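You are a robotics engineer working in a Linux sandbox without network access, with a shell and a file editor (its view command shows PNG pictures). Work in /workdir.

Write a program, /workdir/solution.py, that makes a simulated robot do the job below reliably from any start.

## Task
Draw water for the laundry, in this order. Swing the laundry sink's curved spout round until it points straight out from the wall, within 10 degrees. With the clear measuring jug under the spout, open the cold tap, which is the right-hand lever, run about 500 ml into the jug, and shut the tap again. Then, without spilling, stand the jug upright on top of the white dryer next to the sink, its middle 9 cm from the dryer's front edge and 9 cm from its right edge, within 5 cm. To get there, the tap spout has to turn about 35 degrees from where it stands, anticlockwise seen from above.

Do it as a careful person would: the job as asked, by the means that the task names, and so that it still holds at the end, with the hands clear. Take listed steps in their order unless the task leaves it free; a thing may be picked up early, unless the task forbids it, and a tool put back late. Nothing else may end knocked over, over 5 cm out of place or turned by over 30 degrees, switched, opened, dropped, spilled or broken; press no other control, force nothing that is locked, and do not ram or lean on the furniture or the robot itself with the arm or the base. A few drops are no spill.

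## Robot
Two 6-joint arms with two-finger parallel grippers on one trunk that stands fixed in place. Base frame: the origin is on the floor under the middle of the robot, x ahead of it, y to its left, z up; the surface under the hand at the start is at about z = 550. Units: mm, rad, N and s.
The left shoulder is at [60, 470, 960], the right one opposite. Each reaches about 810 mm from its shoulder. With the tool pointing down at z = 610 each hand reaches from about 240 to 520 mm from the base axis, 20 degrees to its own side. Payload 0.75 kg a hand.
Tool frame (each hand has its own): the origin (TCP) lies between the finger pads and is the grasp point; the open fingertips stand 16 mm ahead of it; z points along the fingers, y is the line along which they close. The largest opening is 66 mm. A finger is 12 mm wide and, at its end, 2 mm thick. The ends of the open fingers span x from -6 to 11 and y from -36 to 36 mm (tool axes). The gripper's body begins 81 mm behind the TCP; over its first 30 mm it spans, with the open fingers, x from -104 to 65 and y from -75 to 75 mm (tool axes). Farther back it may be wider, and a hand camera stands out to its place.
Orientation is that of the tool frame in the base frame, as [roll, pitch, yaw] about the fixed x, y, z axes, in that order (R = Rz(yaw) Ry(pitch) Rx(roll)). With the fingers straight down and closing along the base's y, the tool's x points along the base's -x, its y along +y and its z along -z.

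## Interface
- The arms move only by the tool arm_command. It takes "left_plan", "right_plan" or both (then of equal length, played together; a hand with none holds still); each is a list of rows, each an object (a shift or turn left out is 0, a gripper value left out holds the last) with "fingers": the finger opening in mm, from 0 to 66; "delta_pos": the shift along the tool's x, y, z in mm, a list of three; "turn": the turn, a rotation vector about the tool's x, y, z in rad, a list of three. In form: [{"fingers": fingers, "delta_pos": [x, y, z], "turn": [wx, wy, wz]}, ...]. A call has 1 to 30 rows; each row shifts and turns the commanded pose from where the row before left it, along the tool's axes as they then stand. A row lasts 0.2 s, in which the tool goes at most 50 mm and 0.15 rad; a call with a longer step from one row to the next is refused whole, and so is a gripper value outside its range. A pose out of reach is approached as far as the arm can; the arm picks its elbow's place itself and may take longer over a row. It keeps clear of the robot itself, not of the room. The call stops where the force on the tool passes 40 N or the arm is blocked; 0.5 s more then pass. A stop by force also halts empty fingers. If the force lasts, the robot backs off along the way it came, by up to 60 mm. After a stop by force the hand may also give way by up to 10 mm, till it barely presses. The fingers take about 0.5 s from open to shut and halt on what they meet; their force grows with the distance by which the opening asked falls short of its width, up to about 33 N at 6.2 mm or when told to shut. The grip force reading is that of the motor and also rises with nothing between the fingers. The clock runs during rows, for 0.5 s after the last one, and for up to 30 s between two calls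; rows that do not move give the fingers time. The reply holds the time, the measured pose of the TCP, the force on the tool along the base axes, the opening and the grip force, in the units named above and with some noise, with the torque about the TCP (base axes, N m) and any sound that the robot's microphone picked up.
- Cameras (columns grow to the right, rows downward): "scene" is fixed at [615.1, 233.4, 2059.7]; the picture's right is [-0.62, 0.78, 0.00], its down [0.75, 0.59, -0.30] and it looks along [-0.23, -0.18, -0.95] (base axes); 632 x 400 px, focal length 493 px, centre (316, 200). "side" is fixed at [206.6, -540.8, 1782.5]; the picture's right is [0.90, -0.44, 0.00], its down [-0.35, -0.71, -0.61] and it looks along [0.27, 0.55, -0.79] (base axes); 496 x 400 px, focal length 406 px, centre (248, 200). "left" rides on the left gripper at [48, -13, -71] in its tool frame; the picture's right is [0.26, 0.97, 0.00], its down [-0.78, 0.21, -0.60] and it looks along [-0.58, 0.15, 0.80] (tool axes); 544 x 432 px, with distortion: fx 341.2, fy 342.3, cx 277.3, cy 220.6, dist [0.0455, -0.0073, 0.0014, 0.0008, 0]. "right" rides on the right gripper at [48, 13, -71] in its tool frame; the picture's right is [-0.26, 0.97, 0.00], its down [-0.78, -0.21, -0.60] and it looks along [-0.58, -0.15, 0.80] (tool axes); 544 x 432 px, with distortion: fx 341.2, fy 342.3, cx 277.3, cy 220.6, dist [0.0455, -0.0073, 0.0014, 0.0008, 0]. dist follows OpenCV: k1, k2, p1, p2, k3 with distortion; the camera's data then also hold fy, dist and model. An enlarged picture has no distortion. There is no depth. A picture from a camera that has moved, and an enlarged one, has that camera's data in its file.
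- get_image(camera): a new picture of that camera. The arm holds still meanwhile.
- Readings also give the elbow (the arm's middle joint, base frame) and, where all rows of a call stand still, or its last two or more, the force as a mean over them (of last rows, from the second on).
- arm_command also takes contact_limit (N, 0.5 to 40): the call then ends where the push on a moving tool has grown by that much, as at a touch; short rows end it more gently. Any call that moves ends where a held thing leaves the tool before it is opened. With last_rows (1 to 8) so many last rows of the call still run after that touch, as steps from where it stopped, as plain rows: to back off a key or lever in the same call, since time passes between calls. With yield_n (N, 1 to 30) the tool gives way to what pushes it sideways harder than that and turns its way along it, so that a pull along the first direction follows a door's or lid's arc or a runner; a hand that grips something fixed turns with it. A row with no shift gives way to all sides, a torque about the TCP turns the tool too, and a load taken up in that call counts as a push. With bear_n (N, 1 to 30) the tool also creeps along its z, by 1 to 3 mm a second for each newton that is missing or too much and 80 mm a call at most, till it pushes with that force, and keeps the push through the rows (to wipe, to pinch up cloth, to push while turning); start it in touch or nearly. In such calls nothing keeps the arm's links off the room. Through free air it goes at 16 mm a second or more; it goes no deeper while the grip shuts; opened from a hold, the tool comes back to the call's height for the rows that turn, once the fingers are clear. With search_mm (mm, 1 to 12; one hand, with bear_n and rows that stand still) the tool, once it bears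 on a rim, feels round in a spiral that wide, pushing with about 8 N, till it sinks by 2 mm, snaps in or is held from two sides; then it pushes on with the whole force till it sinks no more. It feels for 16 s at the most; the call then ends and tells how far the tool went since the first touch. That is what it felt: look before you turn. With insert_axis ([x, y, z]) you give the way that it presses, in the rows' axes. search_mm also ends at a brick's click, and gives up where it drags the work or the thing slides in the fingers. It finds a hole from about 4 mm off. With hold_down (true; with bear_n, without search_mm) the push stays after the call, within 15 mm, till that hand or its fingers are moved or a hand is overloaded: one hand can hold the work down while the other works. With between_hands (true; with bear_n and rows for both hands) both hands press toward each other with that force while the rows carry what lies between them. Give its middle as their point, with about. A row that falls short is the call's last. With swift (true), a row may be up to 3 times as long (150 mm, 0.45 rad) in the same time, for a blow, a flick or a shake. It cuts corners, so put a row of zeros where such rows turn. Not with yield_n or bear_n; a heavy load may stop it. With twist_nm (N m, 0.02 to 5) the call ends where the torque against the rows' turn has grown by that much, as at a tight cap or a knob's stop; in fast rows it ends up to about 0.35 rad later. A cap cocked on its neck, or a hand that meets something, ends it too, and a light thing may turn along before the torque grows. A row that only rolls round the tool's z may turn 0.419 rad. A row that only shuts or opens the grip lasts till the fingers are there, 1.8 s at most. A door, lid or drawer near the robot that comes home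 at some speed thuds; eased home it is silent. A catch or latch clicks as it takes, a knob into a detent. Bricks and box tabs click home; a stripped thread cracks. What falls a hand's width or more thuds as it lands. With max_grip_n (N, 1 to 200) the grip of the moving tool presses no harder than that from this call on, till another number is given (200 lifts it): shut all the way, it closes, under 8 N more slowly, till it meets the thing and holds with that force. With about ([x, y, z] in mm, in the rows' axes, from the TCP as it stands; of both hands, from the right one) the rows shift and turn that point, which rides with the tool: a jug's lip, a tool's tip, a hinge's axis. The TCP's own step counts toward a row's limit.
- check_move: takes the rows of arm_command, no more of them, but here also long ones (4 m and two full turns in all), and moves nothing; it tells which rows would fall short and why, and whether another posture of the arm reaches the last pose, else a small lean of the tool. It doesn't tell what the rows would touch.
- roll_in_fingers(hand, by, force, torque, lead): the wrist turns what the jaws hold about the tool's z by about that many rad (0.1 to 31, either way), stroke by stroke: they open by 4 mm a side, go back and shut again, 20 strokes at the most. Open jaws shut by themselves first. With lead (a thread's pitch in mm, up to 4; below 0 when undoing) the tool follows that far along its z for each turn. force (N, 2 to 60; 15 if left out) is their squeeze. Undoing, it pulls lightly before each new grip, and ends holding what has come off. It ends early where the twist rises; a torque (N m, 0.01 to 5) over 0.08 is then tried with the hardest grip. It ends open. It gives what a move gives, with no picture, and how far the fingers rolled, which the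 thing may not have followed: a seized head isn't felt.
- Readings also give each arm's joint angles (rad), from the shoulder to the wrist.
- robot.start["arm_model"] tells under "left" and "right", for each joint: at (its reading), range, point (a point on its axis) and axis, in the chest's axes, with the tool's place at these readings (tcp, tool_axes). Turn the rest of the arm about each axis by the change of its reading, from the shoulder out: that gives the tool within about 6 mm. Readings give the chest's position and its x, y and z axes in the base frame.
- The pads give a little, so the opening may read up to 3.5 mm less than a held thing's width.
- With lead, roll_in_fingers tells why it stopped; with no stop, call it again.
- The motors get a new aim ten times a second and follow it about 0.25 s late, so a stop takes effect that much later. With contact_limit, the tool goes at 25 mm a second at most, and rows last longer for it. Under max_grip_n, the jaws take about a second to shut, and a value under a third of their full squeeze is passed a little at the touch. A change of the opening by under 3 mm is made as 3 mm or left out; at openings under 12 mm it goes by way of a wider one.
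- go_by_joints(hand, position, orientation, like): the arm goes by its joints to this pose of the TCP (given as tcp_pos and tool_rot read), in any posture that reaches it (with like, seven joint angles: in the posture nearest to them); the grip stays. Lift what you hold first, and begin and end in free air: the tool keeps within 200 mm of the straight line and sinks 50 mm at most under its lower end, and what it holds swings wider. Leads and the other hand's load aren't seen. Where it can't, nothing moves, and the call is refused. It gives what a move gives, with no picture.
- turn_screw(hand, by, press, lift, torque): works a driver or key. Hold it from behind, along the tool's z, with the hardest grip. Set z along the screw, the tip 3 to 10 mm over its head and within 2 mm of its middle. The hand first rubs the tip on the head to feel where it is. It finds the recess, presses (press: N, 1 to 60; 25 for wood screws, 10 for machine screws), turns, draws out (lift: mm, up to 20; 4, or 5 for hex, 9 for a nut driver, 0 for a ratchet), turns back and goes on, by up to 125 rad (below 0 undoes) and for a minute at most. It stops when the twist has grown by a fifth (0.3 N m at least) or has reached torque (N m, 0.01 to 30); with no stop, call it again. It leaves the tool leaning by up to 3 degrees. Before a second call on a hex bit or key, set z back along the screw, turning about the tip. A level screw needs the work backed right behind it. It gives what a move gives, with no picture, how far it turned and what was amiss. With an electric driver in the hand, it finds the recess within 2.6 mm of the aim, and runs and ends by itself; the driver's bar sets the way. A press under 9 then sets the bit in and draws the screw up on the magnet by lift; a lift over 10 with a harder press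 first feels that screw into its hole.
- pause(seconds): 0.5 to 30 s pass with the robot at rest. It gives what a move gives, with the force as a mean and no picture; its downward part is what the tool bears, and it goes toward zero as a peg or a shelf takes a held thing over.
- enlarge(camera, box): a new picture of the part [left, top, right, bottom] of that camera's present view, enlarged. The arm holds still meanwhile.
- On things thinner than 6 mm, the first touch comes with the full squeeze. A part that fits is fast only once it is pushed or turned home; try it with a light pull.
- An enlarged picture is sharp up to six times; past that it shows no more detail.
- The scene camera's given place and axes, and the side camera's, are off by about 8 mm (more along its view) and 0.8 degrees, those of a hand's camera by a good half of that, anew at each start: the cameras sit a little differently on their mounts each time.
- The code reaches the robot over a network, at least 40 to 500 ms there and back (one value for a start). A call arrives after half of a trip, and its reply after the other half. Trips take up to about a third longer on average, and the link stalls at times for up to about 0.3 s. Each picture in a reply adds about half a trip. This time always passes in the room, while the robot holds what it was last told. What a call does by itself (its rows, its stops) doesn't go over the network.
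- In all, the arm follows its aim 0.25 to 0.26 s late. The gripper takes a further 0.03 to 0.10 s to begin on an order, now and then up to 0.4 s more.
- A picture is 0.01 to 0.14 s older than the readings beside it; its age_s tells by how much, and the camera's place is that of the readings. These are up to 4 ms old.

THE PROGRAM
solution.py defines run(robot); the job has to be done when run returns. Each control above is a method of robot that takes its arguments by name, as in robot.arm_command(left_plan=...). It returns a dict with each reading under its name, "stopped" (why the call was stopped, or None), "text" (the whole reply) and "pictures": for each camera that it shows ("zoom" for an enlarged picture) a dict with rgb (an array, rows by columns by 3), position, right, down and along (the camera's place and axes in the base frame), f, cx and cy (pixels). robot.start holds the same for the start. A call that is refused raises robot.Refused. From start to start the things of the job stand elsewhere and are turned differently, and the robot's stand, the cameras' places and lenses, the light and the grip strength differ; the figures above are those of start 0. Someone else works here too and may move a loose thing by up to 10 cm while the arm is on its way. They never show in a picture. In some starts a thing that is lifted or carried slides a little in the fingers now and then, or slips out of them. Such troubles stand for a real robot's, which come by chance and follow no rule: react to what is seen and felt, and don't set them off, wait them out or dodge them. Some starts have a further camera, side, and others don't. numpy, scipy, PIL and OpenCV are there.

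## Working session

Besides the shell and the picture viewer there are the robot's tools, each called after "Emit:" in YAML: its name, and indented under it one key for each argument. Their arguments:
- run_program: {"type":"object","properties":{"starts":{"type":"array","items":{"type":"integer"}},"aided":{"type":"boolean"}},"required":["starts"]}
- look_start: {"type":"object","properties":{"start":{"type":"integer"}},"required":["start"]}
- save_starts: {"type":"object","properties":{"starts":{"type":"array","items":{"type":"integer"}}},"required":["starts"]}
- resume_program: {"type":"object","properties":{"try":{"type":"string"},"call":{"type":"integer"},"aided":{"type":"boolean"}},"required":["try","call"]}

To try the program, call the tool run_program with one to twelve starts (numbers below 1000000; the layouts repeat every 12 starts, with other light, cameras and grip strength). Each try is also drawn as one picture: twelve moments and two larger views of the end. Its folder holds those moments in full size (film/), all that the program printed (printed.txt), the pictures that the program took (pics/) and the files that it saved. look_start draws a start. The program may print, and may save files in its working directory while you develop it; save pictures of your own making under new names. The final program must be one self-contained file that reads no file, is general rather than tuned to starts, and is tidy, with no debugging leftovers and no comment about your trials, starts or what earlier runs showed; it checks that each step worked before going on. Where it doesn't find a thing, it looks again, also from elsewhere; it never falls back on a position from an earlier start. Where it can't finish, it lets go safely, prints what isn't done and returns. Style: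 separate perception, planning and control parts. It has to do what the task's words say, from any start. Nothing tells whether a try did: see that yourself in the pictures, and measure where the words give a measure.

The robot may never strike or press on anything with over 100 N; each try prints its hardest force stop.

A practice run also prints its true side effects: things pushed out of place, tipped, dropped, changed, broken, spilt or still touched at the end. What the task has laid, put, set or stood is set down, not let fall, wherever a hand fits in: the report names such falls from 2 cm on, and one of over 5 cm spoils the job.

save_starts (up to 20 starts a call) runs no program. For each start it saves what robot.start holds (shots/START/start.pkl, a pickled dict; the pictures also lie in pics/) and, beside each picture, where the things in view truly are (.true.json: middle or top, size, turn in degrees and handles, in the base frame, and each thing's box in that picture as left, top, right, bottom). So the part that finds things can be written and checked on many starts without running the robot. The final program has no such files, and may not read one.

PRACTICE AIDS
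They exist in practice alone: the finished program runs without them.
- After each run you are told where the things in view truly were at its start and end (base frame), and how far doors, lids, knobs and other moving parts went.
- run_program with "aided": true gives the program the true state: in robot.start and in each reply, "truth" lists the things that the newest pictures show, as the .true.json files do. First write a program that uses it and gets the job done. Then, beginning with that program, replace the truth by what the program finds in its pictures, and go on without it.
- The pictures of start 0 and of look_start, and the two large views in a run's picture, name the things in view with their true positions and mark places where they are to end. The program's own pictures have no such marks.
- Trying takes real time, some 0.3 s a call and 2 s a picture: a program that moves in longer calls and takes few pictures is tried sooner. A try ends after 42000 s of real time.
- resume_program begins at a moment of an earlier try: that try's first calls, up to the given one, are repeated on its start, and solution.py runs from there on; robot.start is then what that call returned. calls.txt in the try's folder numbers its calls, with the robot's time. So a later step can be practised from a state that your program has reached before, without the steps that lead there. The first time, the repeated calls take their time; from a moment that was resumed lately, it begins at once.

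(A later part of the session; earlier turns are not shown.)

```bash
cd /workdir; cat dev/src/40_eyes.py dev/src/45_planning.py dev/src/50_control.py
```

```text
# --------------------------------------------------------------------------------------
# Perception: where the cameras and the hands truly are
# --------------------------------------------------------------------------------------

def as_seen(outline, view, error):
    """Move an outline so that the view shows it as a camera that is off by `error` would."""
    return outline.placed(-view.position - error[:3], np.eye(3)).placed(
        view.position, from_rotvec(-error[3:]))


def register(view, outline, covariance):
    """Error of a camera's pose (shift, turn), found from an outline of known place."""
    turn_spread = np.sqrt(np.trace(covariance[3:, 3:]) / 3)
    start = np.zeros(6)
    if turn_spread > radians(0.5):
        rays = outline.placed(-view.position, np.eye(3))
        rays = rays.only(unit(rays.points) @ view.axes[:, 2] > 0.5)
        half = 3.5 * turn_spread
        turns = grid(span(half, radians(0.6)), span(half, radians(0.6)),
                     span(half, radians(1.4))) @ view.axes.T
        if len(rays.points):
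            origins = np.tile(view.position, (len(turns), 1))
            start[3:] = turns[scan(view, rays, origins, from_rotvec(-turns), 2.5).argmax()]

    def model(error, guess):
        return [(view, as_seen(outline, view, error).only(
            view.shows(as_seen(outline, view, guess).points)))]

    return refine(model, start, np.zeros(6), covariance, (7, 6, 4, 3, 3, 2, 2))


def finger_outline():
    """The ends of the open fingers as the hand's camera sees them, in the tool frame."""
    def finger(side):
        upper, lower = np.array([8.5, 33.0 * side, 15.6]), np.array([-1.7, 33.0 * side, 15.6])
        outer = upper + [0, side, 0]
        return (Outline.path([outer + [5.8, 14.0 * side, -30], outer], 2.5, -side)
                + Outline.path([upper, lower], 1.3, -side)
                + Outline.path([lower, lower + [-10.3, 2.7 * side, -30]], 2.5, -side))

    return finger(1) + finger(-1)


def mask_fingers(view):
    """Leave out the dark shapes that reach in from the lower border of a hand's picture."""
    level = np.log(30 + 0.33 * np.percentile(view.rgb.mean(axis=2), 80))
    dark = cv2.morphologyEx((smooth(view.grey, 1.5) < level).astype(np.uint8), cv2.MORPH_OPEN,
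                            np.ones((5, 5), np.uint8))
    labels = cv2.connectedComponents(dark)[1]
    third = view.size[1] // 3
    fingers = np.isin(labels, np.r_[labels[-1], labels[third:, 0], labels[third:, -1]]) & (dark > 0)
    view.free = 1 - cv2.dilate(fingers.astype(np.float32), np.ones((9, 9), np.uint8))


class Eye:
    """A hand's camera. Each look at the sink also teaches it the errors of its arm.

    The errors are a shift of the arm's foot, an offset of each joint and the camera's seat
    on the gripper; a Kalman filter keeps them and hands the first two to the arm.
    """

    SPREAD = np.r_[20, 20, 3,
                   radians([1.2, 0.8, 0.8, 2.2, 1.0, 2.2]),
                   [4.5] * 3, radians([0.3] * 3)]
    PER_PICTURE = np.r_[[1.5] * 3, radians([0.25] * 3)]
    GOOD_MATCH = 0.45

    def __init__(self, robot, arm):
        self.robot, self.arm = robot, arm
        self.errors, self.covariance = np.zeros(15), np.diag(self.SPREAD ** 2)
        self.residue = np.zeros(6)      # what the newest picture showed beyond the filter
        self.view = None

    def _effect(self, view, of_arm=True):
        """Shift and turn of the camera for each of the errors."""
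        effect = np.zeros((6, 15))
        effect[:3, 9:12] = effect[3:, 12:] = self.arm.chain.pose(self.arm.read)[1]
        if of_arm:
            effect[:3, :3] = np.eye(3)
            effect[:, 3:9] = self.arm.chain.jacobian(self.arm.read, view.position)
        return effect

    def _learn(self, effect, expected, error, left):
        gain = self.covariance @ effect.T @ np.linalg.inv(expected)
        self.errors = self.errors + gain @ error
        self.covariance = self.covariance - gain @ (expected - left) @ gain.T
        self.arm.shift, self.arm.offset = self.errors[:3], self.errors[3:9]
        return error - effect @ gain @ error

    def _place(self, view):
        view.move(self._effect(view) @ self.errors + self.residue)
        return view

    def find_fingers(self, picture):
        """Learn the camera's seat from where the open fingers show."""
        view = View(picture)
        position, axes = self.arm.chain.pose(self.arm.read)
        fingers = finger_outline().placed(position, axes)
        shifts = grid(span(13, 1.0), span(13, 1.0), span(13.5, 1.5))
        scores = view.evidence(*view.trace(fingers.points - shifts[:, None], fingers.tangents),
                               fingers.light, blur=2.5).mean(axis=1)
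        effect = self._effect(view, of_arm=False)
        expected = effect @ self.covariance @ effect.T + np.diag((self.PER_PICTURE / 3) ** 2)
        error, left, match = refine(lambda error, _: [(view, as_seen(fingers, view, error))],
                                    np.r_[shifts[scores.argmax()], 0, 0, 0], np.zeros(6),
                                    expected, (8, 6, 4, 3, 2))
        if match > 0.7:
            self._learn(effect, expected, error, left)
        return match > 0.7

    def take(self, picture, landmarks=None):
        """Place a picture truly; `landmarks(eye position)` gives the outline to check it by."""
        view = View(picture)
        mask_fingers(view)
        self.residue, effect = np.zeros(6), self._effect(view)
        self._place(view)
        view.match = 0.0
        if landmarks is not None:
            expected = effect @ self.covariance @ effect.T + np.diag(self.PER_PICTURE ** 2)
            error, left, view.match = register(view, landmarks(view.position), expected)
            if view.match > self.GOOD_MATCH and error @ np.linalg.solve(expected, error) < 40:
                self.residue = self._learn(effect, expected, error, left)
                view.move(error)
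            else:
                view.match = 0.0
        self.view = view
        return view

    def look(self, landmarks=None):
        hand = self.arm.hand
        return self.take(self.robot.get_image(camera=hand)["pictures"][hand], landmarks)

    def zoom(self, point, half_height):
        """An enlarged picture round a point, from where the last look was taken."""
        view = self.view
        depth = max((point - view.position) @ view.axes[:, 2], 50.0)
        share = half_height * view.focal[1] / depth / view.size[1]
        half = np.clip(share, 1 / 12, 1 / 2) * view.size
        middle = np.clip(view.project(point), half, view.size - half)
        box = np.r_[np.ceil(middle - half), np.floor(middle + half)].astype(int).tolist()
        return self.take_zoom(self.robot.enlarge(camera=self.arm.hand, box=box)["pictures"]["zoom"])

    def take_zoom(self, picture):
        close = self._place(View(picture))
        rows, columns = np.indices(close.grey.shape)
        rays = (np.dstack([columns, rows]) - close.centre) / close.focal
        close.free = sample(self.view.free, self.view.centre + self.view.focal * rays)
        return close
# --------------------------------------------------------------------------------------
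# Planning
# --------------------------------------------------------------------------------------

HAND_BOX = np.vstack([grid([-104, 65], [-75, 75], [-81, -130]), grid([0], [-50, 50], [0])])
EASY_STRETCH, LADEN_STRETCH, MOST_STRETCH = 550.0, 560.0, 590.0     # shoulder to wrist
WATCH_POSTS = [(1300, 560, radians(15)), (1120, 570, radians(28)), (1160, 570, radians(22))]
DRYER_POSTS = [(425, 1130), (380, 1170), (455, 1090)]               # distance out, height
HOVER, SKIM = 30.0, 6.0     # of the jug over a surface, as it is carried and as it is eased along
CARRY_TILT, MOST_TILT = radians(42), radians(65)        # of the hand that holds the jug
FLAT_SEAT = Seat(radians(50), 88.0)     # reaches farther than the carrying grip, but is less firm


def radial_pose(shoulder, toward, distance, height, tilt):
    """A pose in the arm's own vertical plane, `distance` out on the way to a point."""
    heading = bearing(toward - shoulder)
    position = shoulder + distance * rot_z(heading)[:, 0]
    return np.r_[position[:2], height], tool_axes(heading, tilt)


def distance_out(shoulder, point):
    return np.hypot(*(point - shoulder)[:2])


def drawn_in(shoulder, point, distance):
    return point + distance * unit((shoulder - point) * [1, 1, 0])


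def backed_off(pose, distance):
    position, axes = pose
    return position - distance * axes[:, 2], axes


def raised(pose, height):
    return pose[0] + height * UP, pose[1]


def held(jug, hold):
    """The tool's pose for a hold that is given in the jug's frame."""
    return jug.to_base(hold[0]), jug.axes @ hold[1]


def watch_pose(shoulder, point, wrist_height, wrist_reach, tilt):
    """For the left camera: over the sink's side, short of the right hand's room."""
    reach = min(np.sqrt(wrist_reach ** 2 - (wrist_height - shoulder[2]) ** 2),
                distance_out(shoulder, point) - 400)
    return backed_off(radial_pose(shoulder, point, reach, wrist_height, tilt), -200)


def spout_pose(sink, angle):
    axes = tool_axes(sink.yaw + radians(8), radians(65))
    return backed_off((sink.spout_point(angle, 1098), axes), -4)


def lever_pose(shoulder, sink, angle):
    """From a little to the right, which keeps the hand out of the stream and the wrist bent."""
    heading = bearing(sink.lever_point(0, 74) - shoulder) + radians(14)
    axes = tool_axes(heading, radians(80))
    return backed_off((sink.lever_point(angle, 74), axes), -5)


def press_pose(shoulder, sink, angle):
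    """The tips of the nearly shut fingers against the front of the lever."""
    return backed_off(lever_pose(shoulder, sink, angle), FINGERTIP + 10)


def rim_hold(angle, side, lean):
    """A pinch on the jug's wall, `angle` round from the handle."""
    height = Jug.HEIGHT - 13
    slope = np.arctan2(Jug.TOP_RADIUS - Jug.FOOT_RADIUS, Jug.HEIGHT)
    axes = rot_z(angle) @ rot_y(slope) @ tool_axes(side * np.pi / 2, lean)
    return rot_z(angle) @ [Jug.radius(height) - Jug.WALL / 2, 0, height], axes


def jug_way(shoulder, jug, target, turn):
    """Places of the jug as it is moved and turned just over the sink's floor."""
    count = int(max(np.linalg.norm(target.origin - jug.origin) / 15, abs(turn) / radians(7))) + 2
    inward = unit((shoulder - target.origin) * [1, 1, 0]) * 30 * abs(turn) / np.pi
    return [Jug(*(jug.origin + (target.origin - jug.origin) * s + inward * np.sin(np.pi * s))[:2],
                jug.yaw + turn * s, jug.origin[2]) for s in np.linspace(0, 1, count)]


def plan_shift(arm, sink, jug, target):
    """A rim hold and a way to bring the jug to its target, or as far round as the arm can."""
    def cost(hold, way):
        q, worst = None, 0.0
        poses = [held(place, hold) for place in way]
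        for position, axes in [raised(poses[0], 60)] + poses:
            before, q = q, arm.chain.solve(position - arm.shift, axes, q)
            if q is None or q[4] < radians(20) or sink.clearance(HAND_BOX @ axes.T + position) < 12:
                return np.inf
            if before is not None and np.abs(q - before).max() > 1:
                return np.inf
            worst = max(worst, arm.chain.stretch(position - arm.shift, axes))
        return np.inf if worst > MOST_STRETCH else max(worst, EASY_STRETCH)

    angles = radians([40, 55, 70, 85, 100, 115, 130])
    choices = grid(np.r_[angles, -angles], [1, -1], radians([0, 10, -10, 20, -20, 30, -30]))
    for share in (1.0, 0.75, 0.5, 0.25, 0.0):
        way = jug_way(arm.shoulder, jug, target, share * wrap(target.yaw - jug.yaw))
        checked = way[:-1:3] + way[-1:]
        costs = [cost(rim_hold(angle, side, lean), checked)
                 + 25 * abs(lean) + 5 * abs(abs(angle) - 1.5) for angle, side, lean in choices]
        if np.isfinite(min(costs)):
            return rim_hold(*choices[np.argmin(costs)]), way
    raise Failure("the jug stands where the hand cannot take it")


def carry_pose(shoulder, place, seat, sag=1.0):
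    """The tool's pose that has the jug's foot at a place and its handle toward the shoulder.

    A jug that has swung far in the fingers cannot be righted in the air: it keeps a lean, which
    `sag` takes down to nothing once its foot is on a surface.
    """
    lean = sag * max(seat.tilt - CARRY_TILT, 0.0)
    position, hand_axes = Seat(min(seat.tilt, lean + MOST_TILT), seat.height).hold
    axes = rot_z(bearing(shoulder - place)) @ rot_y(-lean)
    return place + Jug.FOOT_RADIUS * np.sin(lean) * UP + axes @ position, axes @ hand_axes


def choose_spot(arm, view, dryer, seat):
    """The asked place on the dryer, or the nearest that is well clear and in easy reach."""
    from_edges = np.arange(Jug.FOOT_RADIUS, SPOT_FROM_EDGES + 30, 2.0)
    spots = dryer.to_base(grid(from_edges, from_edges, [0.0]))
    poses = [carry_pose(arm.shoulder, spot, seat, sag=0) for spot in spots]
    stretch = np.array([arm.chain.stretch(position - arm.shift, axes) for position, axes in poses])
    return spots[np.argmin(np.linalg.norm(spots - dryer.asked_spot(), axis=1)
                           + 3 * np.maximum(stretch - LADEN_STRETCH, 0)
                           + 3000 * clutter(view, dryer, spots, Jug.FOOT_RADIUS + 20))]


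def way_out_of_sink(shoulder, start):
    """Under and over the sink's rim, drawn in far enough to rise clear of the spout."""
    inner = radial_pose(shoulder, start, 445, 0.0, 0.0)[0]
    return inner + (Sink.FLOOR + 170) * UP, inner + (Sink.RIM + 70) * UP


def way_to_spot(shoulder, start, spot):
    """High over the sink's rim, then lower as the arm stretches out."""
    end = drawn_in(shoulder, spot, 7) + HOVER * UP
    return [np.r_[(start + (end - start) * share)[:2], height]
            for share, height in ((0.4, start[2]), (0.8, start[2] - 12), (1.0, end[2]))]
# --------------------------------------------------------------------------------------
# Control
# --------------------------------------------------------------------------------------

class Arm:
    """One arm, commanded in true poses: it allows for joint errors, friction and load."""

    STIFFNESS = np.array([80.0, 185.0, 320.0, 40.0, 110.0, 20.0])        # N m per rad
    FRICTION = radians([0.15, 1.05, 0.55, 0.25, 0.28, 0.3])              # dead band, each way
    DROOP = radians([0.0, 1.0, 0.25, 0.0, 0.06, 0.0])
    MOST_TRIM = radians([3.0, 3.0, 3.0, 0.6, 0.6, 0.6])     # a straight wrist may roll any way
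    MAX_ROWS, ROW_TIME = 30, 0.2

    def __init__(self, robot, hand):
        self.robot, self.hand = robot, hand
        self.chain = Chain(robot.start, hand)
        self.shift = np.zeros(3)            # true place of the arm's foot less the given one
        self.offset = np.zeros(6)           # true joints less the readings
        self.trim = np.zeros(6)             # what the aim has to add beyond the modelled lead
        self.heading = np.zeros(6)          # the way each joint last moved
        self.weight, self.weight_at = 0.0, np.zeros(3)      # the load, placed in the tool frame
        self.borne = 0.0                    # as much of it as the aim allows for so far
        self._note(robot.start)
        self.aim = self.chain.pose(self.read)       # the commanded pose
        self.goal = self.read.copy()                # the readings that it is meant to give

    def _note(self, reply):
        self.reply = reply
        self.read = np.array(reply[f"{self.hand}_joint angles"])[Chain.JOINTS]
        self.width = reply[f"{self.hand}_gripper_width"]
        self.force = np.array(reply[f"{self.hand}_wrist_force"])
        self.clock = reply["clock"]

    @property
    def joints(self):
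        return self.read + self.offset

    @property
    def shoulder(self):
        return self.chain.shoulder + self.shift

    def pose(self, q=None):
        position, axes = self.chain.pose(self.joints if q is None else q)
        return position + self.shift, axes

    def goal_pose(self):
        return self.pose(self.goal + self.offset)

    def solve(self, position, axes, near=None):
        q = self.chain.solve(position - self.shift, axes, self.joints if near is None else near)
        if q is None:
            raise Failure(f"the {self.hand} arm cannot reach {np.round(position)}")
        return q

    def _aim_for(self, goal):
        """The pose to command so that the soft joints come to rest at `goal`."""
        step = goal - self.goal
        moves = np.abs(step) > radians(0.04)
        self.heading[moves] = np.sign(step[moves])
        self.goal = goal
        self.borne += np.clip(self.weight - self.borne, -1, 1)
        position, axes = self.chain.pose(goal)
        lever = self.chain.jacobian(goal, position + axes @ self.weight_at)[2] / 1000
        return self.chain.pose(goal + self.FRICTION * self.heading - self.DROOP + self.trim
                               + self.borne * lever / self.STIFFNESS)

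    def _rows_to(self, aim):
        (start, start_axes), (end, end_axes) = self.aim, aim
        turn = to_rotvec(start_axes.T @ end_axes)
        count = int(max(np.linalg.norm(end - start) / 48, np.linalg.norm(turn) / 0.14)) + 1
        self.aim = aim
        return [{"delta_pos": ((end - start) / count @ start_axes
                               @ from_rotvec(turn * i / count)).tolist(),
                 "turn": (turn / count).tolist()} for i in range(count)]

    def _start_anew(self):
        """After a stop the commanded pose is the measured one."""
        self.aim, self.goal = self.chain.pose(self.read), self.read.copy()
        self.heading[:] = self.trim[:] = self.borne = 0

    def _send(self, rows, **options):
        for first in range(0, len(rows), self.MAX_ROWS):
            plan = {f"{self.hand}_plan": rows[first:first + self.MAX_ROWS]}
            self._note(self.robot.arm_command(**plan, **options))
            if self.reply["stopped"] or "out of reach" in self.reply["text"]:
                self._start_anew()
                return False
        return True

    def follow(self, path, fingers=None, **options):
        """Play true joint angles, one to a row. False if the arm was stopped."""
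        rows = [row for q in path for row in self._rows_to(self._aim_for(q - self.offset))]
        if fingers is not None:
            rows[0]["fingers"] = fingers
        return self._send(rows, **options)

    def through(self, poses, **options):
        path = [self.goal + self.offset]
        for position, axes in poses:
            path.append(self.solve(position, axes, path[-1]))
        return self.follow(path[1:], **options)

    def line(self, pose, step=25.0, least_rows=1, **options):
        """Move the TCP along a straight line, `step` mm to a row at the most."""
        position, axes = pose
        start, start_axes = self.goal_pose()
        turn = to_rotvec(axes @ start_axes.T)
        length = max(np.linalg.norm(position - start), 250 * np.linalg.norm(turn))
        count = max(int(length / step) + 1, least_rows)
        return self.through([(start + (position - start) * s, from_rotvec(turn * s) @ start_axes)
                             for s in np.arange(1, count + 1) / count], **options)

    def go(self, pose):
        """Swing by the joints through free air, to the posture with the least rolled wrist."""
        self.trim[:], self.borne, before = 0, self.weight, self.goal
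        position, axes = aim = self._aim_for(self.solve(*pose, np.zeros(6)) - self.offset)
        like = np.zeros(7)
        like[Chain.JOINTS] = self.goal
        try:
            self._note(self.robot.go_by_joints(
                hand=self.hand, position=position.tolist(), like=like.tolist(),
                orientation=Rotation.from_matrix(axes).as_euler("xyz").tolist()))
            self.aim = aim
        except self.robot.Refused:
            self.follow(np.linspace(before, self.goal, 20)[1:] + self.offset)
        if self.reply["stopped"]:
            self._start_anew()
            raise Failure(f"the {self.hand} arm met something on its way")

    def miss(self):
        return np.linalg.norm(self.chain.pose(self.goal)[0] - self.chain.pose(self.read)[0])

    def settle(self, tolerance=2.0, tries=2):
        """Take out what is left between the goal and the readings."""
        for _ in range(tries):
            if self.miss() < tolerance:
                break
            error = np.clip(self.goal - self.read, -self.MOST_TRIM, self.MOST_TRIM)
            off = np.abs(error) > radians(0.1)
            self.trim[off] += error[off]
            self.heading[off] = np.sign(error[off])
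            self.follow([self.goal + self.offset])

    def grip(self, opening, force=200):
        self._send([{"fingers": opening}, {}], max_grip_n=force)
        return self.width

    def is_holding(self):
        """Whether the shut fingers have a handle, a lever or a pipe between them."""
        return self.width > 6

    def wait(self, seconds=0.0):
        """Stand still for a moment, which also renews the readings."""
        self._send([{}] * (1 + int(seconds / self.ROW_TIME)))
```

```bash
cd /workdir; cat dev/src/60_job.py
```

```text
# --------------------------------------------------------------------------------------
# The job
# --------------------------------------------------------------------------------------

class Job:
    """The right hand does the work; the left one lends its camera."""

    SINK_SEEN, DRYER_SEEN, SPOUT_SEEN, LEVER_SEEN, JUG_SEEN = 0.25, 0.22, 0.4, 0.55, 0.27
    LEVER_STEP = radians(3)     # to a row; the lever resists haste
    VOLUME_SLACK = 35.0         # ml
    SPOT_NEAR, SPOT_SLACK = 18.0, 44.0

    def __init__(self, robot):
        self.robot = robot
        self.arm, self.left = Arm(robot, "right"), Arm(robot, "left")
        self.eye, self.left_eye = Eye(robot, self.arm), Eye(robot, self.left)
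        self.left_home, self.left_posted = self.left.pose(), False
        self.sink = self.dryer = self.stream = self.jug = None
        self.landing = None         # where on the dryer the carrying grip can set the jug down
        self.spot = None            # where it is to end
        self.seat = None            # of the hand on the jug, while it holds the handle
        self.lever_shut = None      # the angle at which the shut lever shows
        self.volume = 0.0
    def note(self, *what):  # dev
        pass  # dev

    def picture(self, camera):
        return self.robot.get_image(camera=camera)["pictures"][camera]

    # Poses and moves that several steps share

    def over_sink(self):
        return radial_pose(self.arm.shoulder, self.sink.to_base(Sink.DRAIN), 330, 1130, radians(-5))

    def in_sink(self):
        return radial_pose(self.arm.shoulder, self.sink.to_base(Sink.DRAIN), 385, 860, 0.0)

    def before_lever(self):
        return radial_pose(self.arm.shoulder, self.sink.lever_point(0, 74), 400, 1000, radians(20))

    def facing_dryer(self):
        beside = self.sink.to_base([Sink.FRONT + 60, Sink.SIDE + 130, 0])
        return [radial_pose(self.arm.shoulder, beside, *post, 0.0) for post in DRYER_POSTS]

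    def lead_round(self, pose_at, angle_at, target, step, tolerance):
        """Lead a gripped part round its pivot till the readings show it at the target."""
        arm = self.arm
        start = angle_at(arm.goal_pose()[0])
        lag = angle_at(pose_at(start)[0]) - start       # of the TCP behind the part
        way = np.sign(target + lag - start)
        for _ in range(6):
            left = way * (target + lag - angle_at(arm.pose()[0]))
            self.note("lead", np.degrees([left, lag]))
            if left < tolerance:
                break
            turns = way * np.linspace(0, left, int(left / step) + 2)[1:]
            arm.through([pose_at(angle_at(arm.goal_pose()[0]) - lag + turn) for turn in turns])

    # The sink and the dryer

    def survey(self):
        self.calibrate(self.eye)
        self.calibrate(self.left_eye)
        self.sink = self.locate_sink()
        for pose in self.facing_dryer():
            self.arm.go(pose)
            view = self.eye.look(self.sink.landmarks)
            self.dryer, match = find_dryer(view, self.sink)
            if match > self.DRYER_SEEN:
                break
        else:
            raise Failure("the dryer was not found")
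        self.landing = choose_spot(self.arm, view, self.dryer, Seat())
        self.spot = choose_spot(self.arm, view, self.dryer, FLAT_SEAT)
        self.note("dryer", self.sink.to_local(self.dryer.origin), match, self.dryer.to_local(self.spot), self.dryer.to_local(self.landing))
        self.arm.go(self.over_sink())
        self.eye.look(self.sink.landmarks)

    def calibrate(self, eye):
        """Find a hand's fingers in its own picture, against another background if need be."""
        position, axes = eye.arm.pose()
        for turn in radians([0, 25, -25]):
            if turn:
                eye.arm.go((position, rot_z(turn) @ axes))
            if eye.find_fingers(self.picture(eye.arm.hand)):
                return
        raise Failure(f"the {eye.arm.hand} hand's camera does not show its fingers")

    def locate_sink(self):
        """Find the sink with one camera and confirm it with the right hand's."""
        present = self.robot.start["pictures"]
        cameras = [name for name in ("scene", "side", "right") if name in present]
        for heading in (None, radians(25), radians(0)):
            if heading is not None:
                toward = self.arm.shoulder + rot_z(heading)[:, 0]
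                self.arm.go(radial_pose(self.arm.shoulder, toward, 290, 1200, 0.0))
            for camera in cameras:
                sink, match = find_sink(self.picture(camera))
                self.note("sink", camera, match)
                if match > self.SINK_SEEN and self.eye.look(sink.landmarks).match:
                    return sink
        raise Failure("the sink was not found")

    # The spout

    def look_at_spout(self, expected):
        for distance in (200, 240, 170):
            self.arm.go(backed_off(spout_pose(self.sink, expected), distance))
            angle, score = find_angle(self.eye.look(), self.sink.spout_outline,
                                      span(radians(70), radians(0.5)), 1.5)
            self.note("spout", np.degrees(angle), score)
            if score > self.SPOUT_SEEN:
                return angle
        raise Failure("the spout was not found")

    def swing_spout(self):
        arm, sink = self.arm, self.sink
        angle = self.look_at_spout(radians(-35))
        for _ in range(4):
            if abs(angle) < radians(4):
                break
            arm.line(backed_off(spout_pose(sink, angle), 70), 35)
            arm.line(spout_pose(sink, angle), 18)
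            arm.grip(0, force=15)
            if arm.is_holding():
                self.lead_round(lambda to: spout_pose(sink, to), sink.spout_angle_at,
                                0.0, radians(3.5), radians(2))
            arm.grip(66)
            arm.line(backed_off(arm.pose(), 100), 30)
            angle = self.look_at_spout(0.0)
        if abs(angle) > radians(8):
            raise Failure("the spout would not stay straight")
        self.stream = sink.spout_point(angle, Sink.FLOOR)
        arm.go(self.over_sink())

    # The jug in the sink

    def post_left_camera(self):
        """From its post the left camera sees the sink's floor and the levers."""
        if self.left_posted:
            return
        self.left_posted = True
        if self.left_eye.view is None:
            self.left_eye.errors[:3] = self.left.shift = self.arm.shift
        for index, post in enumerate(WATCH_POSTS):
            self.left.go(watch_pose(self.left.shoulder, self.stream, *post))
            match = self.left_eye.look(self.sink.landmarks).match
            self.note("left", match)
            if match and index:
                return
        raise Failure("the left hand's camera does not show the sink")

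    def withdraw_left_camera(self):
        if self.left_posted:
            self.left.go(watch_pose(self.left.shoulder, self.stream, *WATCH_POSTS[0]))
            self.left.go(self.left_home)
            self.left_posted = False

    def look_for_jug(self, middle, half, eyes):
        if self.eye in eyes:
            self.eye.look(self.sink.landmarks)
        views = [eye.zoom(middle + 70 * UP, half + 100) for eye in eyes]
        jug, score = find_jug([view.hide(self.sink.drain_disc()) for view in views], middle, half)
        self.note("jug", jug, score)
        return jug if score > self.JUG_SEEN else None

    def locate_jug(self):
        """Search the sink's floor with both hands' cameras, from elsewhere if need be."""
        self.post_left_camera()
        eyes, drain = (self.eye, self.left_eye), self.sink.to_base(Sink.DRAIN - UP)
        for pose, middle, half in ((None, self.stream, 170), (self.over_sink(), drain, 220),
                                   (self.in_sink(), drain, 220)):
            if pose is not None:
                self.arm.go(pose)
            rough = self.look_for_jug(middle, half, eyes)
            jug = rough and self.look_for_jug(rough.origin, 30, eyes)
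            if jug:
                return jug
        raise Failure("the jug was not found standing in the sink")

    def jug_still_there(self):
        """A last look, with the right hand already close by."""
        now = self.look_for_jug(self.jug.origin, 25, [self.left_eye])
        return now is not None and np.linalg.norm(now.origin - self.jug.origin) < 10

    def shift_jug(self, target):
        """Pinch the jug's rim and bring it toward the target, just over the floor."""
        arm, jug = self.arm, self.jug
        hold, way = plan_shift(arm, self.sink, jug, target)
        self.note("pinch", hold[0], hold[1][:, 2], len(way))
        arm.go(raised(held(jug, hold), 60))
        if self.jug_still_there() and arm.line(held(jug, hold), 12):
            arm.settle(3.0, 1)
            arm.grip(0)
            arm.weight, arm.weight_at = Jug.weight(self.volume), np.zeros(3)
            arm.through([raised(held(jug, hold), 7)]
                        + [raised(held(place, hold), 13) for place in way])
            self.note("shifted")
            arm.weight = 0.0
            arm.line(raised(held(way[-1], hold), -3), 4)
            self.note("down")
            arm.grip(66)
        arm.line(raised(arm.pose(), 65), 20)
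        arm.go(self.in_sink())

    def centre_jug(self, slack=20.0, turn_slack=radians(14)):
        """Have the jug under the spout, with its handle toward the right shoulder."""
        target = Jug(*self.stream[:2], bearing(self.arm.shoulder - self.stream), Sink.FLOOR)
        self.jug = self.locate_jug()
        self.arm.go(self.in_sink())
        for _ in range(7):
            if (np.linalg.norm(self.jug.origin - target.origin) < slack
                    and abs(wrap(self.jug.yaw - target.yaw)) < turn_slack):
                return
            self.shift_jug(target)
            self.jug = self.locate_jug()
        raise Failure("the jug could not be set under the spout")

    # The water

    def lever_pose(self, angle):
        return lever_pose(self.arm.shoulder, self.sink, angle)

    def turn_lever(self, angle, tolerance):
        self.lead_round(self.lever_pose, self.sink.lever_angle_at, angle, self.LEVER_STEP,
                        tolerance)

    def lever_angle(self):
        for _ in range(3):
            view = self.left_eye.zoom(self.sink.lever_point(radians(15), 45), 75)
            angle, score = find_angle(view, self.sink.lever_outline,
                                      radians(np.arange(-8, 85, 0.2)), 1.5)
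            self.note("lever", np.degrees(angle), score)
            if score > self.LEVER_SEEN:
                return angle
            self.arm.line(backed_off(self.arm.goal_pose(), 30))
        raise Failure("the cold tap's lever was not seen")

    def gauge(self):
        volume = water_in(self.left_eye.zoom(self.jug.origin + 70 * UP, 115), self.jug)
        self.note("water", volume)
        return volume

    def watch_water(self, lead):
        """Return `lead` seconds before the level reaches the mark, or when it stops rising."""
        times, volumes = [], []
        while len(times) < 90:
            volumes.append(self.gauge())
            self.arm.wait()
            times.append(self.arm.clock)
            if len(times) < 3:
                continue
            rate, start = theilslopes(volumes, times)[:2]
            wait = (VOLUME - start) / max(rate, 1.0) - times[-1] - lead
            if wait < 1.4:
                self.note("flow", rate, wait)
                if wait > 0.5:
                    self.arm.wait(max(wait - 0.7, 0.0))
                return
            if len(times) > 7 and np.median(volumes[-3:]) < np.median(volumes[-8:-5]) + 10:
                return

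    def press_lever_home(self):
        """Push with the fingertips, which cannot draw the lever open, till it gives no more."""
        arm, beyond = self.arm, radians(1.8)
        angle = self.lever_angle() - self.lever_shut
        for _ in range(6):
            before, start = angle, max(angle, 0.0)
            clear = backed_off(press_pose(arm.shoulder, self.sink, start), 15)
            arm.go(clear)
            arm.grip(5)
            rows = int((start + beyond) / radians(0.8)) + 4
            angles = np.linspace(start + radians(3), -beyond, rows)
            at_stop = not arm.through([press_pose(arm.shoulder, self.sink, to) for to in angles])
            self.note("pressed", np.degrees(beyond))
            arm.line(clear, 12)
            angle = self.lever_angle() - self.lever_shut
            if angle < radians(1.5) and (at_stop or max(angle, before - angle) < radians(0.7)):
                return
            beyond += 0.0 if at_stop else np.clip(angle, 0, radians(3)) + radians(0.6)
        if angle > radians(1.5):
            raise Failure("the cold tap would not shut")

    def run_water(self):
        """Open the cold tap, watch the jug fill and shut the tap again."""
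        arm = self.arm
        arm.go(self.before_lever())
        arm.go(backed_off(self.lever_pose(0), 150))
        self.lever_shut = self.lever_angle()
        arm.line(backed_off(self.lever_pose(0), 45), 25, fingers=50)
        arm.line(self.lever_pose(0), 12)
        arm.settle()
        arm.grip(0)
        self.note("gripped")
        opening = radians(24 if VOLUME - self.volume > 150 else 12)
        try:
            if arm.is_holding() and self.jug_still_there():
                self.turn_lever(opening, radians(4))
                self.watch_water(1.0 + 0.5 * Arm.ROW_TIME * opening / self.LEVER_STEP)
        finally:
            self.turn_lever(radians(-1), radians(2))
            self.note("closed")
            arm.grip(40)
            arm.line(backed_off(arm.goal_pose(), 70), 24)
            self.press_lever_home()
        arm.line(backed_off(self.lever_pose(0), 150), 25)
        arm.go(self.before_lever())
        arm.grip(66)

    def measure_water(self):
        self.arm.go(self.in_sink())
        self.jug = self.locate_jug()
        self.volume = np.median([self.gauge() for _ in range(3)])

    def fill_jug(self):
        for _ in range(4):
            if self.volume < VOLUME - self.VOLUME_SLACK:
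                self.centre_jug()
                self.run_water()
                self.measure_water()
        if self.volume < VOLUME - self.VOLUME_SLACK:
            raise Failure(f"only {self.volume:.0f} ml ran into the jug")
        if self.volume > VOLUME + 2 * self.VOLUME_SLACK:
            print(f"Not as asked: {self.volume:.0f} ml ran into the jug.")

    # The full jug

    @contextmanager
    def minding_slips(self):
        """If the jug leaves the fingers, open the hand and go on to look for it."""
        try:
            yield
        except Failure:
            if self.arm.is_holding() or self.seat is None:
                raise
            print("The jug slipped out of the fingers.")
            self.let_go()

    def check_seat(self):
        if not self.arm.is_holding():
            raise Failure("the jug slipped out of the fingers")
        view = self.eye.look()
        self.seat = find_seat(view, self.arm.pose(), self.arm.width, self.volume, self.seat)
        self.note("seat", np.degrees(self.seat.tilt), self.seat.height, find_seat.score)

    def take_jug(self, seat, lift):
        """Grip the handle and lift the jug a little. False if the jug was not there to take."""
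        arm, pose = self.arm, held(self.jug, seat.hold)
        arm.go(backed_off(pose, 75))
        if self.left_posted and not self.jug_still_there():
            return False
        arm.line(backed_off(pose, 12), 15)
        arm.settle()
        if not (arm.line(pose, 6) and 11 < arm.grip(0) < 18):
            self.let_go()
            return False
        self.withdraw_left_camera()
        self.seat, arm.weight = seat, Jug.weight(self.volume)
        arm.weight_at = (45 * UP - seat.hold[0]) @ seat.hold[1]
        arm.line(raised(pose, lift), 4, least_rows=6)
        self.note("lifted")
        return True

    def carry_to(self, place, step=25.0):
        """One leg of the way, and a look at how the jug sits in the fingers."""
        arm = self.arm
        if not arm.line(carry_pose(arm.shoulder, place, self.seat), step) and arm.is_holding():
            with suppress(Failure):
                arm.go(carry_pose(arm.shoulder, drawn_in(arm.shoulder, place, 10), self.seat))
        self.check_seat()

    def stand_jug(self, place, sag=1.0):
        """Bring the jug slowly to a place, right it, and let go once the surface bears it."""
        arm = self.arm
        arm.line(carry_pose(arm.shoulder, place + SKIM * UP, self.seat, sag), 4)
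        self.note("lower")
        arm.weight = 0.0
        arm.through([carry_pose(arm.shoulder, place + depth * UP, self.seat, sag * share)
                     for depth, share in np.linspace([0, 1], [-3, 0], 12)])
        for depth in (3, 10, 18, 26, 34):
            lowered = arm.line(carry_pose(arm.shoulder, place - depth * UP, self.seat, 0), 6, 3)
            self.note("rest")
            if lowered and arm.pose()[0][2] > arm.goal_pose()[0][2] - 4:
                break
        if arm.is_holding():
            self.jug = Jug(*place[:2], bearing(arm.shoulder - place), place[2])
        self.let_go()

    def let_go(self):
        self.seat, self.arm.weight = None, 0.0
        self.arm.grip(66)
        self.note("released")
        self.arm.line(backed_off(self.arm.goal_pose(), 80), 16)

    def locate_jug_on_dryer(self):
        for pose in self.facing_dryer():
            self.arm.go(pose)
            jug = self.look_for_jug(self.spot, 80, [self.eye])
            if jug:
                return jug
        raise Failure("the jug was not seen standing on the dryer")

    def lift_out_of_sink(self):
        """A jug that slides or slips before it is out of the sink is taken anew."""
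        arm = self.arm
        for attempt in range(6):
            if attempt or np.linalg.norm(self.jug.origin - self.stream) > 30:
                self.measure_water()
                self.fill_jug()
                self.centre_jug(35.0, radians(25))
            low, high = way_out_of_sink(arm.shoulder, self.jug.origin)
            allowed_slide = 12.0 * (1 + attempt)
            with self.minding_slips():
                if not self.take_jug(Seat(), 40):
                    continue
                self.check_seat()
                if self.seat.slide() < allowed_slide:
                    self.carry_to(low)
                if self.seat.slide() < allowed_slide:
                    arm.go(carry_pose(arm.shoulder, high, self.seat))
                    self.check_seat()
                    return high
                self.carry_to(self.jug.origin + HOVER * UP, 15)
                self.stand_jug(self.jug.origin)
        raise Failure("the handle gave no firm hold")

    def ease_to_spot(self):
        """Look where the jug stands on the dryer, and skim it along the top if it is short."""
        for retries in (3, 2, 1, 0):
            seen = self.locate_jug_on_dryer()
            self.note("placed", self.dryer.to_local(seen.origin), self.dryer.to_local(self.jug.origin))
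            if not retries or np.linalg.norm(seen.origin - self.spot) < self.SPOT_NEAR:
                return seen
            if np.linalg.norm(seen.origin - self.jug.origin) > self.SPOT_NEAR:
                self.jug = seen
            with self.minding_slips():
                if self.take_jug(FLAT_SEAT, SKIM):
                    self.stand_jug(self.spot, sag=0)

    def deliver_jug(self):
        way = way_to_spot(self.arm.shoulder, self.lift_out_of_sink(), self.landing)
        with self.minding_slips():
            for place in way:
                self.carry_to(place)
            self.stand_jug(self.landing)
        middles = self.ease_to_spot().to_base([[0, 0, 0], [Jug.MIDDLE, 0, 0]])
        miss = np.linalg.norm(middles - self.dryer.asked_spot(), axis=1).max()
        if miss > self.SPOT_SLACK:
            raise Failure(f"the jug stands {miss:.0f} mm from its place")
        self.arm.go(self.over_sink())

    # When a step fails

    def give_up(self):
        """Stand a held jug on the nearer surface, let go and draw both hands back."""
        arm = self.arm
        if self.seat and arm.is_holding():
            place = self.seat.jug_pose(arm.pose())[0]
            if self.sink.to_local(place)[1] > Sink.SIDE - 100:
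                self.carry_to(self.landing + HOVER * UP)
                self.stand_jug(self.landing)
            else:
                self.carry_to(way_out_of_sink(arm.shoulder, self.stream)[0])
                self.carry_to(self.stream + HOVER * UP)
                self.stand_jug(self.stream)
        else:
            self.let_go()
        if self.sink:
            arm.go(self.over_sink())
            self.withdraw_left_camera()


def run(robot):
    job = Job(robot)
    do(robot, job)  # dev
def do(robot, job):  # dev
    steps = [("find the sink and the dryer", job.survey),
             ("swing the spout straight out", job.swing_spout),
             (f"run {VOLUME:.0f} ml into the jug and shut the tap", job.fill_jug),
             ("stand the jug in its place on the dryer", job.deliver_jug)]
    for index, (_, step) in enumerate(steps):
        job.note(step.__name__)
        try:
            step()
        except (Failure, robot.Refused) as trouble:
            print(f"Stopped: {trouble}. Not done:", "; ".join(name for name, _ in steps[index:]))
            with suppress(Failure, robot.Refused):
                job.give_up()
            return
    print(f"Done: the jug stands on the dryer with about {job.volume:.0f} ml in it.")
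```

```bash
cd /workdir; cat dev/build.py dev/x_full.py dev/x_exp.py dev/seats.py dev/brief.py dev/t30.py; ls; ls tries 2>/dev/null | tail -40
```

```text
import sys,glob,os,re
d=os.path.dirname(os.path.abspath(__file__))
parts=[open(f).read().rstrip('\n') for f in sorted(glob.glob(d+'/src/*.py'))]
lib='\n\n\n'.join(parts)+'\n'
open(d+'/lib.py','w').write(lib)
final=''.join(l for l in lib.splitlines(True) if not l.rstrip().endswith('# dev') and not re.match(r'\s*(self|job)\.note\(',l))
open(d+'/final.py','w').write(final)
if len(sys.argv)>1:
    open(d+'/../solution.py','w').write(final if sys.argv[1]=='final' else lib+'\n\n'+open(d+'/hooks.py').read()+'\n\n'+open(d+'/'+sys.argv[1]).read())
def run(robot):
    r,J=noted(robot)
    do(r,J)
def run(robot):
    P=_json.load(open('/workdir/dev/exp.json'))
    r,J=noted(robot); arm=J.arm; J.survey(); J.swing_spout(); J.fill_jug(); out=open('exp.txt','w')
    def true():
        t=r.truth['measuring jug']; p,R=arm.pose(); c=(np.array(t['centre'])-p)@R; h=(np.array(t['handles'][0])-p)@R
        a=np.arctan2(c[0]-h[0],c[2]-h[2])+radians(84.6); tips=np.array([13.5,0,72])+tool_axes(np.pi,a)@(np.array([0,0,16])-c)
        return np.degrees(a),tips,t
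    st={}
    def check():
        if not arm.is_holding(): print('LOST',file=out,flush=True); raise Failure('lost')
        J.eye.look(); a,tips,t=true(); J.seat=Seat(radians(a),min(tips[2]-st['dz'],132)); J.note('seat',a,float(tips[2]-st['dz']),0.0)
        if abs(a-st['a'])>2 or abs(tips[2]-st['h'])>5:
            print(f"  slid #{r.n-1} {arm.clock-st['t']:.0f}s: {st['a']:.0f}/{st['h']:.0f} -> {a:.0f}/{tips[2]:.0f} x{tips[0]:.0f} tilt {t['tilt']} foot {t['foot_top_z'][0]} w={arm.width}",file=out,flush=True); st.update(a=a,h=tips[2])
    J.check_seat=check
    for tilt,height in P:
        J.centre_jug(35.0,radians(25)) if st else None
        low,high=way_out_of_sink(arm.shoulder,J.jug.origin); way=way_to_spot(arm.shoulder,high,J.landing)[:2]
        grip=Arm.grip
        def g(*a,**k):
            w=grip(*a,**k); s,tips,t=true(); st.update(a=s,h=tips[2],dz=tips[2]-height,t=arm.clock); return w
        Arm.grip=g; ok=J.take_jug(Seat(radians(tilt),height),40); Arm.grip=grip
        if not ok: continue
        print(f"take {tilt} w={arm.width} gf={arm.reply['right_finger_force']} vol={J.volume:.0f}",file=out,flush=True)
        try:
            check(); J.carry_to(low)
            if arm.width<16:
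                arm.go(carry_pose(arm.shoulder,high,J.seat)); check()
                for p in way+[high]: J.carry_to(p)
                arm.go(carry_pose(arm.shoulder,low,J.seat)); check()
            J.carry_to(J.stream+HOVER*UP,15); print(f"  held {arm.clock-st['t']:.0f}s",file=out,flush=True); J.stand_jug(J.stream)
            J.measure_water()
            if J.volume<460: print('LOST WATER',J.volume,file=out,flush=True); J.fill_jug()
        except Failure as e: print('fail',e,file=out,flush=True); return
"collects every in-hand picture of the runs, placed as the program placed it, with the true seat"
from data import *
import re
def collect(run):
    st,S=shots('/workdir/runs/'+run); ST={}
    for n,s in states(run): ST.setdefault(n,s)
    notes={int(l.split()[1][1:]):l for l in open(f'/workdir/runs/{run}/notes.txt') if l.split()[2]=='seat'}
    out=[];r=Dummy(st)
    for s in S:
        if s['n'] in notes and s['cam']=='right':
            A=Arm(r,'right');E=Eye(r,A);state=ST[s['n']];A.__dict__.update(state['arm']);E.__dict__.update(state['eye'])
            b=notes[s['n']].split('|')[0].split()
            out.append(dict(run=run,n=s['n'],file=s['file'],A=A,E=E,tool=A.pose(),width=A.width,volume=state['job']['volume'],
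                true=float(b[b.index('seat',3)+1]) if 'foot' in b else None,got=float(b[3]),truth=s['truth'].get('measuring jug')))
    return out
def view(c): return c['E'].take(load(c['file']))
def all_seats(pats=('02[1-9]*','0[3-9]*')):
    return [c for p in pats for d in sorted(glob.glob('/workdir/runs/'+p)) if os.path.exists(d+'/states.pkl') for c in collect(os.path.basename(d))]
if __name__=='__main__':
    ims=[];labs=[]
    for run,ns in (('022_start3',(123,125,131,135)),('022_start6',None)):
        C=collect(run); C=[c for c in C if c['n'] in ns] if ns else [C[i] for i in (2,3,5,6)]
        for c in C:
            v=view(c);t=v.tint();find_seat(v,c['tool'],c['width'],c['volume'])
            im=v.rgb.copy();im[v.free<.5,2]=110
            ims+=[im,np.dstack([np.uint8(np.clip((t-np.median(t))*1500+90,0,255))]*3)];labs+=[f"{run} {c['n']} true {c['true']} got {c['got']}",'']
    mont(ims,'m.png',4,0.62,labs)
import sys,re,glob
for d in sorted(sum((glob.glob('/workdir/runs/'+a+'*') for a in sys.argv[1:]),[])):
    L=[l.rstrip() for l in open(d+'/notes.txt')]; out=[]; water=[]
    for l in L:
        w=l.split(); k=w[2]; body=l.split(k,1)[1].split('|')[0].strip()
        if k=='water': water.append(round(float(w[3]))); continue
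        if k=='jug':
            m=re.match(r'\[(.*?)\] yaw (\S+) (\S+)(?: true \[(.*?)\] yaw (\S+))?',body); p=[float(x) for x in m[1].split()]
            if m[4]: t=[float(x) for x in m[4].split()]; out.append(f'j{m[3][1:]}({p[0]-t[0]:.0f},{p[1]-t[1]:.0f},{(int(m[2])-int(m[5])+180)%360-180})')
            else: out.append(f'j{m[3][1:]}')
        elif k=='seat':
            b=body.split(); out.append(f'S{float(b[0]):.0f}/{float(b[1]):.0f}{b[2][1:]}'+(f'[{float(b[6]):.0f},t{b[4]}]' if len(b)>6 else '')+('' if 12.7<float(re.search(r'w=(\S+)',l)[1])<13.4 else 'w'+re.search(r'w=(\S+)',l)[1]))
        elif k=='lever': b=body.split(); out.append(f'L{b[0]}@{b[1]}'+(f'[{b[3]}]' if len(b)>3 else ''))
        elif k in('spout','left','flow','placed','sink'): out.append(k+':'+'/'.join(body.split()))
        elif k=='dryer': out.append('dryer:'+','.join(re.findall(r'-?\d+\.?\d*',body)[i] for i in (0,1,3,4,5,7,8)))
        elif k in('lower','rest','released','lifted') and 'foot' in body: b=body.split(); out.append(f'{k}(t{b[1]},s{float(b[3]):.0f},z{float(b[5]):.0f})')
        elif k in('pinch','pressed','rest'): out.append(k.upper())
    print(d.split('/')[-1],L[-1].split()[0]+'s',' '.join(out),'| water',water[:2],water[-5:])
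from data import *
run=sys.argv[1]; rs=[tuple(map(int,a.split('-'))) for a in sys.argv[2:]]
for n,tag,name,k,q in readlog('/workdir/runs/'+run):
    if any(a<=n<=b for a,b in rs) and 'right_joint angles' in q:
        t=[t for t in q.get('truth',[]) if t['name']=='measuring jug']
        p=np.array(q['right_tcp_pos']);R=Rotation.from_euler('xyz',q['right_tool_rot']).as_matrix()
        s=''
        if t:
            t=t[0];c=(np.array(t['centre'])-p)@R;h=(np.array(t['handles'][0])-p)@R
            s=f"c={c} h={h} tilt {t['tilt']} foot {t['foot_top_z'][0]}"
        print(n,name[:6],len(k.get('right_plan',[])),q['clock'],'z',p[2],'w',q['right_gripper_width'],'gf',q['right_finger_force'],s,[l for l in q['text'].split('\n') if 'sound' in l or 'hear' in l][:1])
dev
pics
runs
shots
solution.py
start0
```

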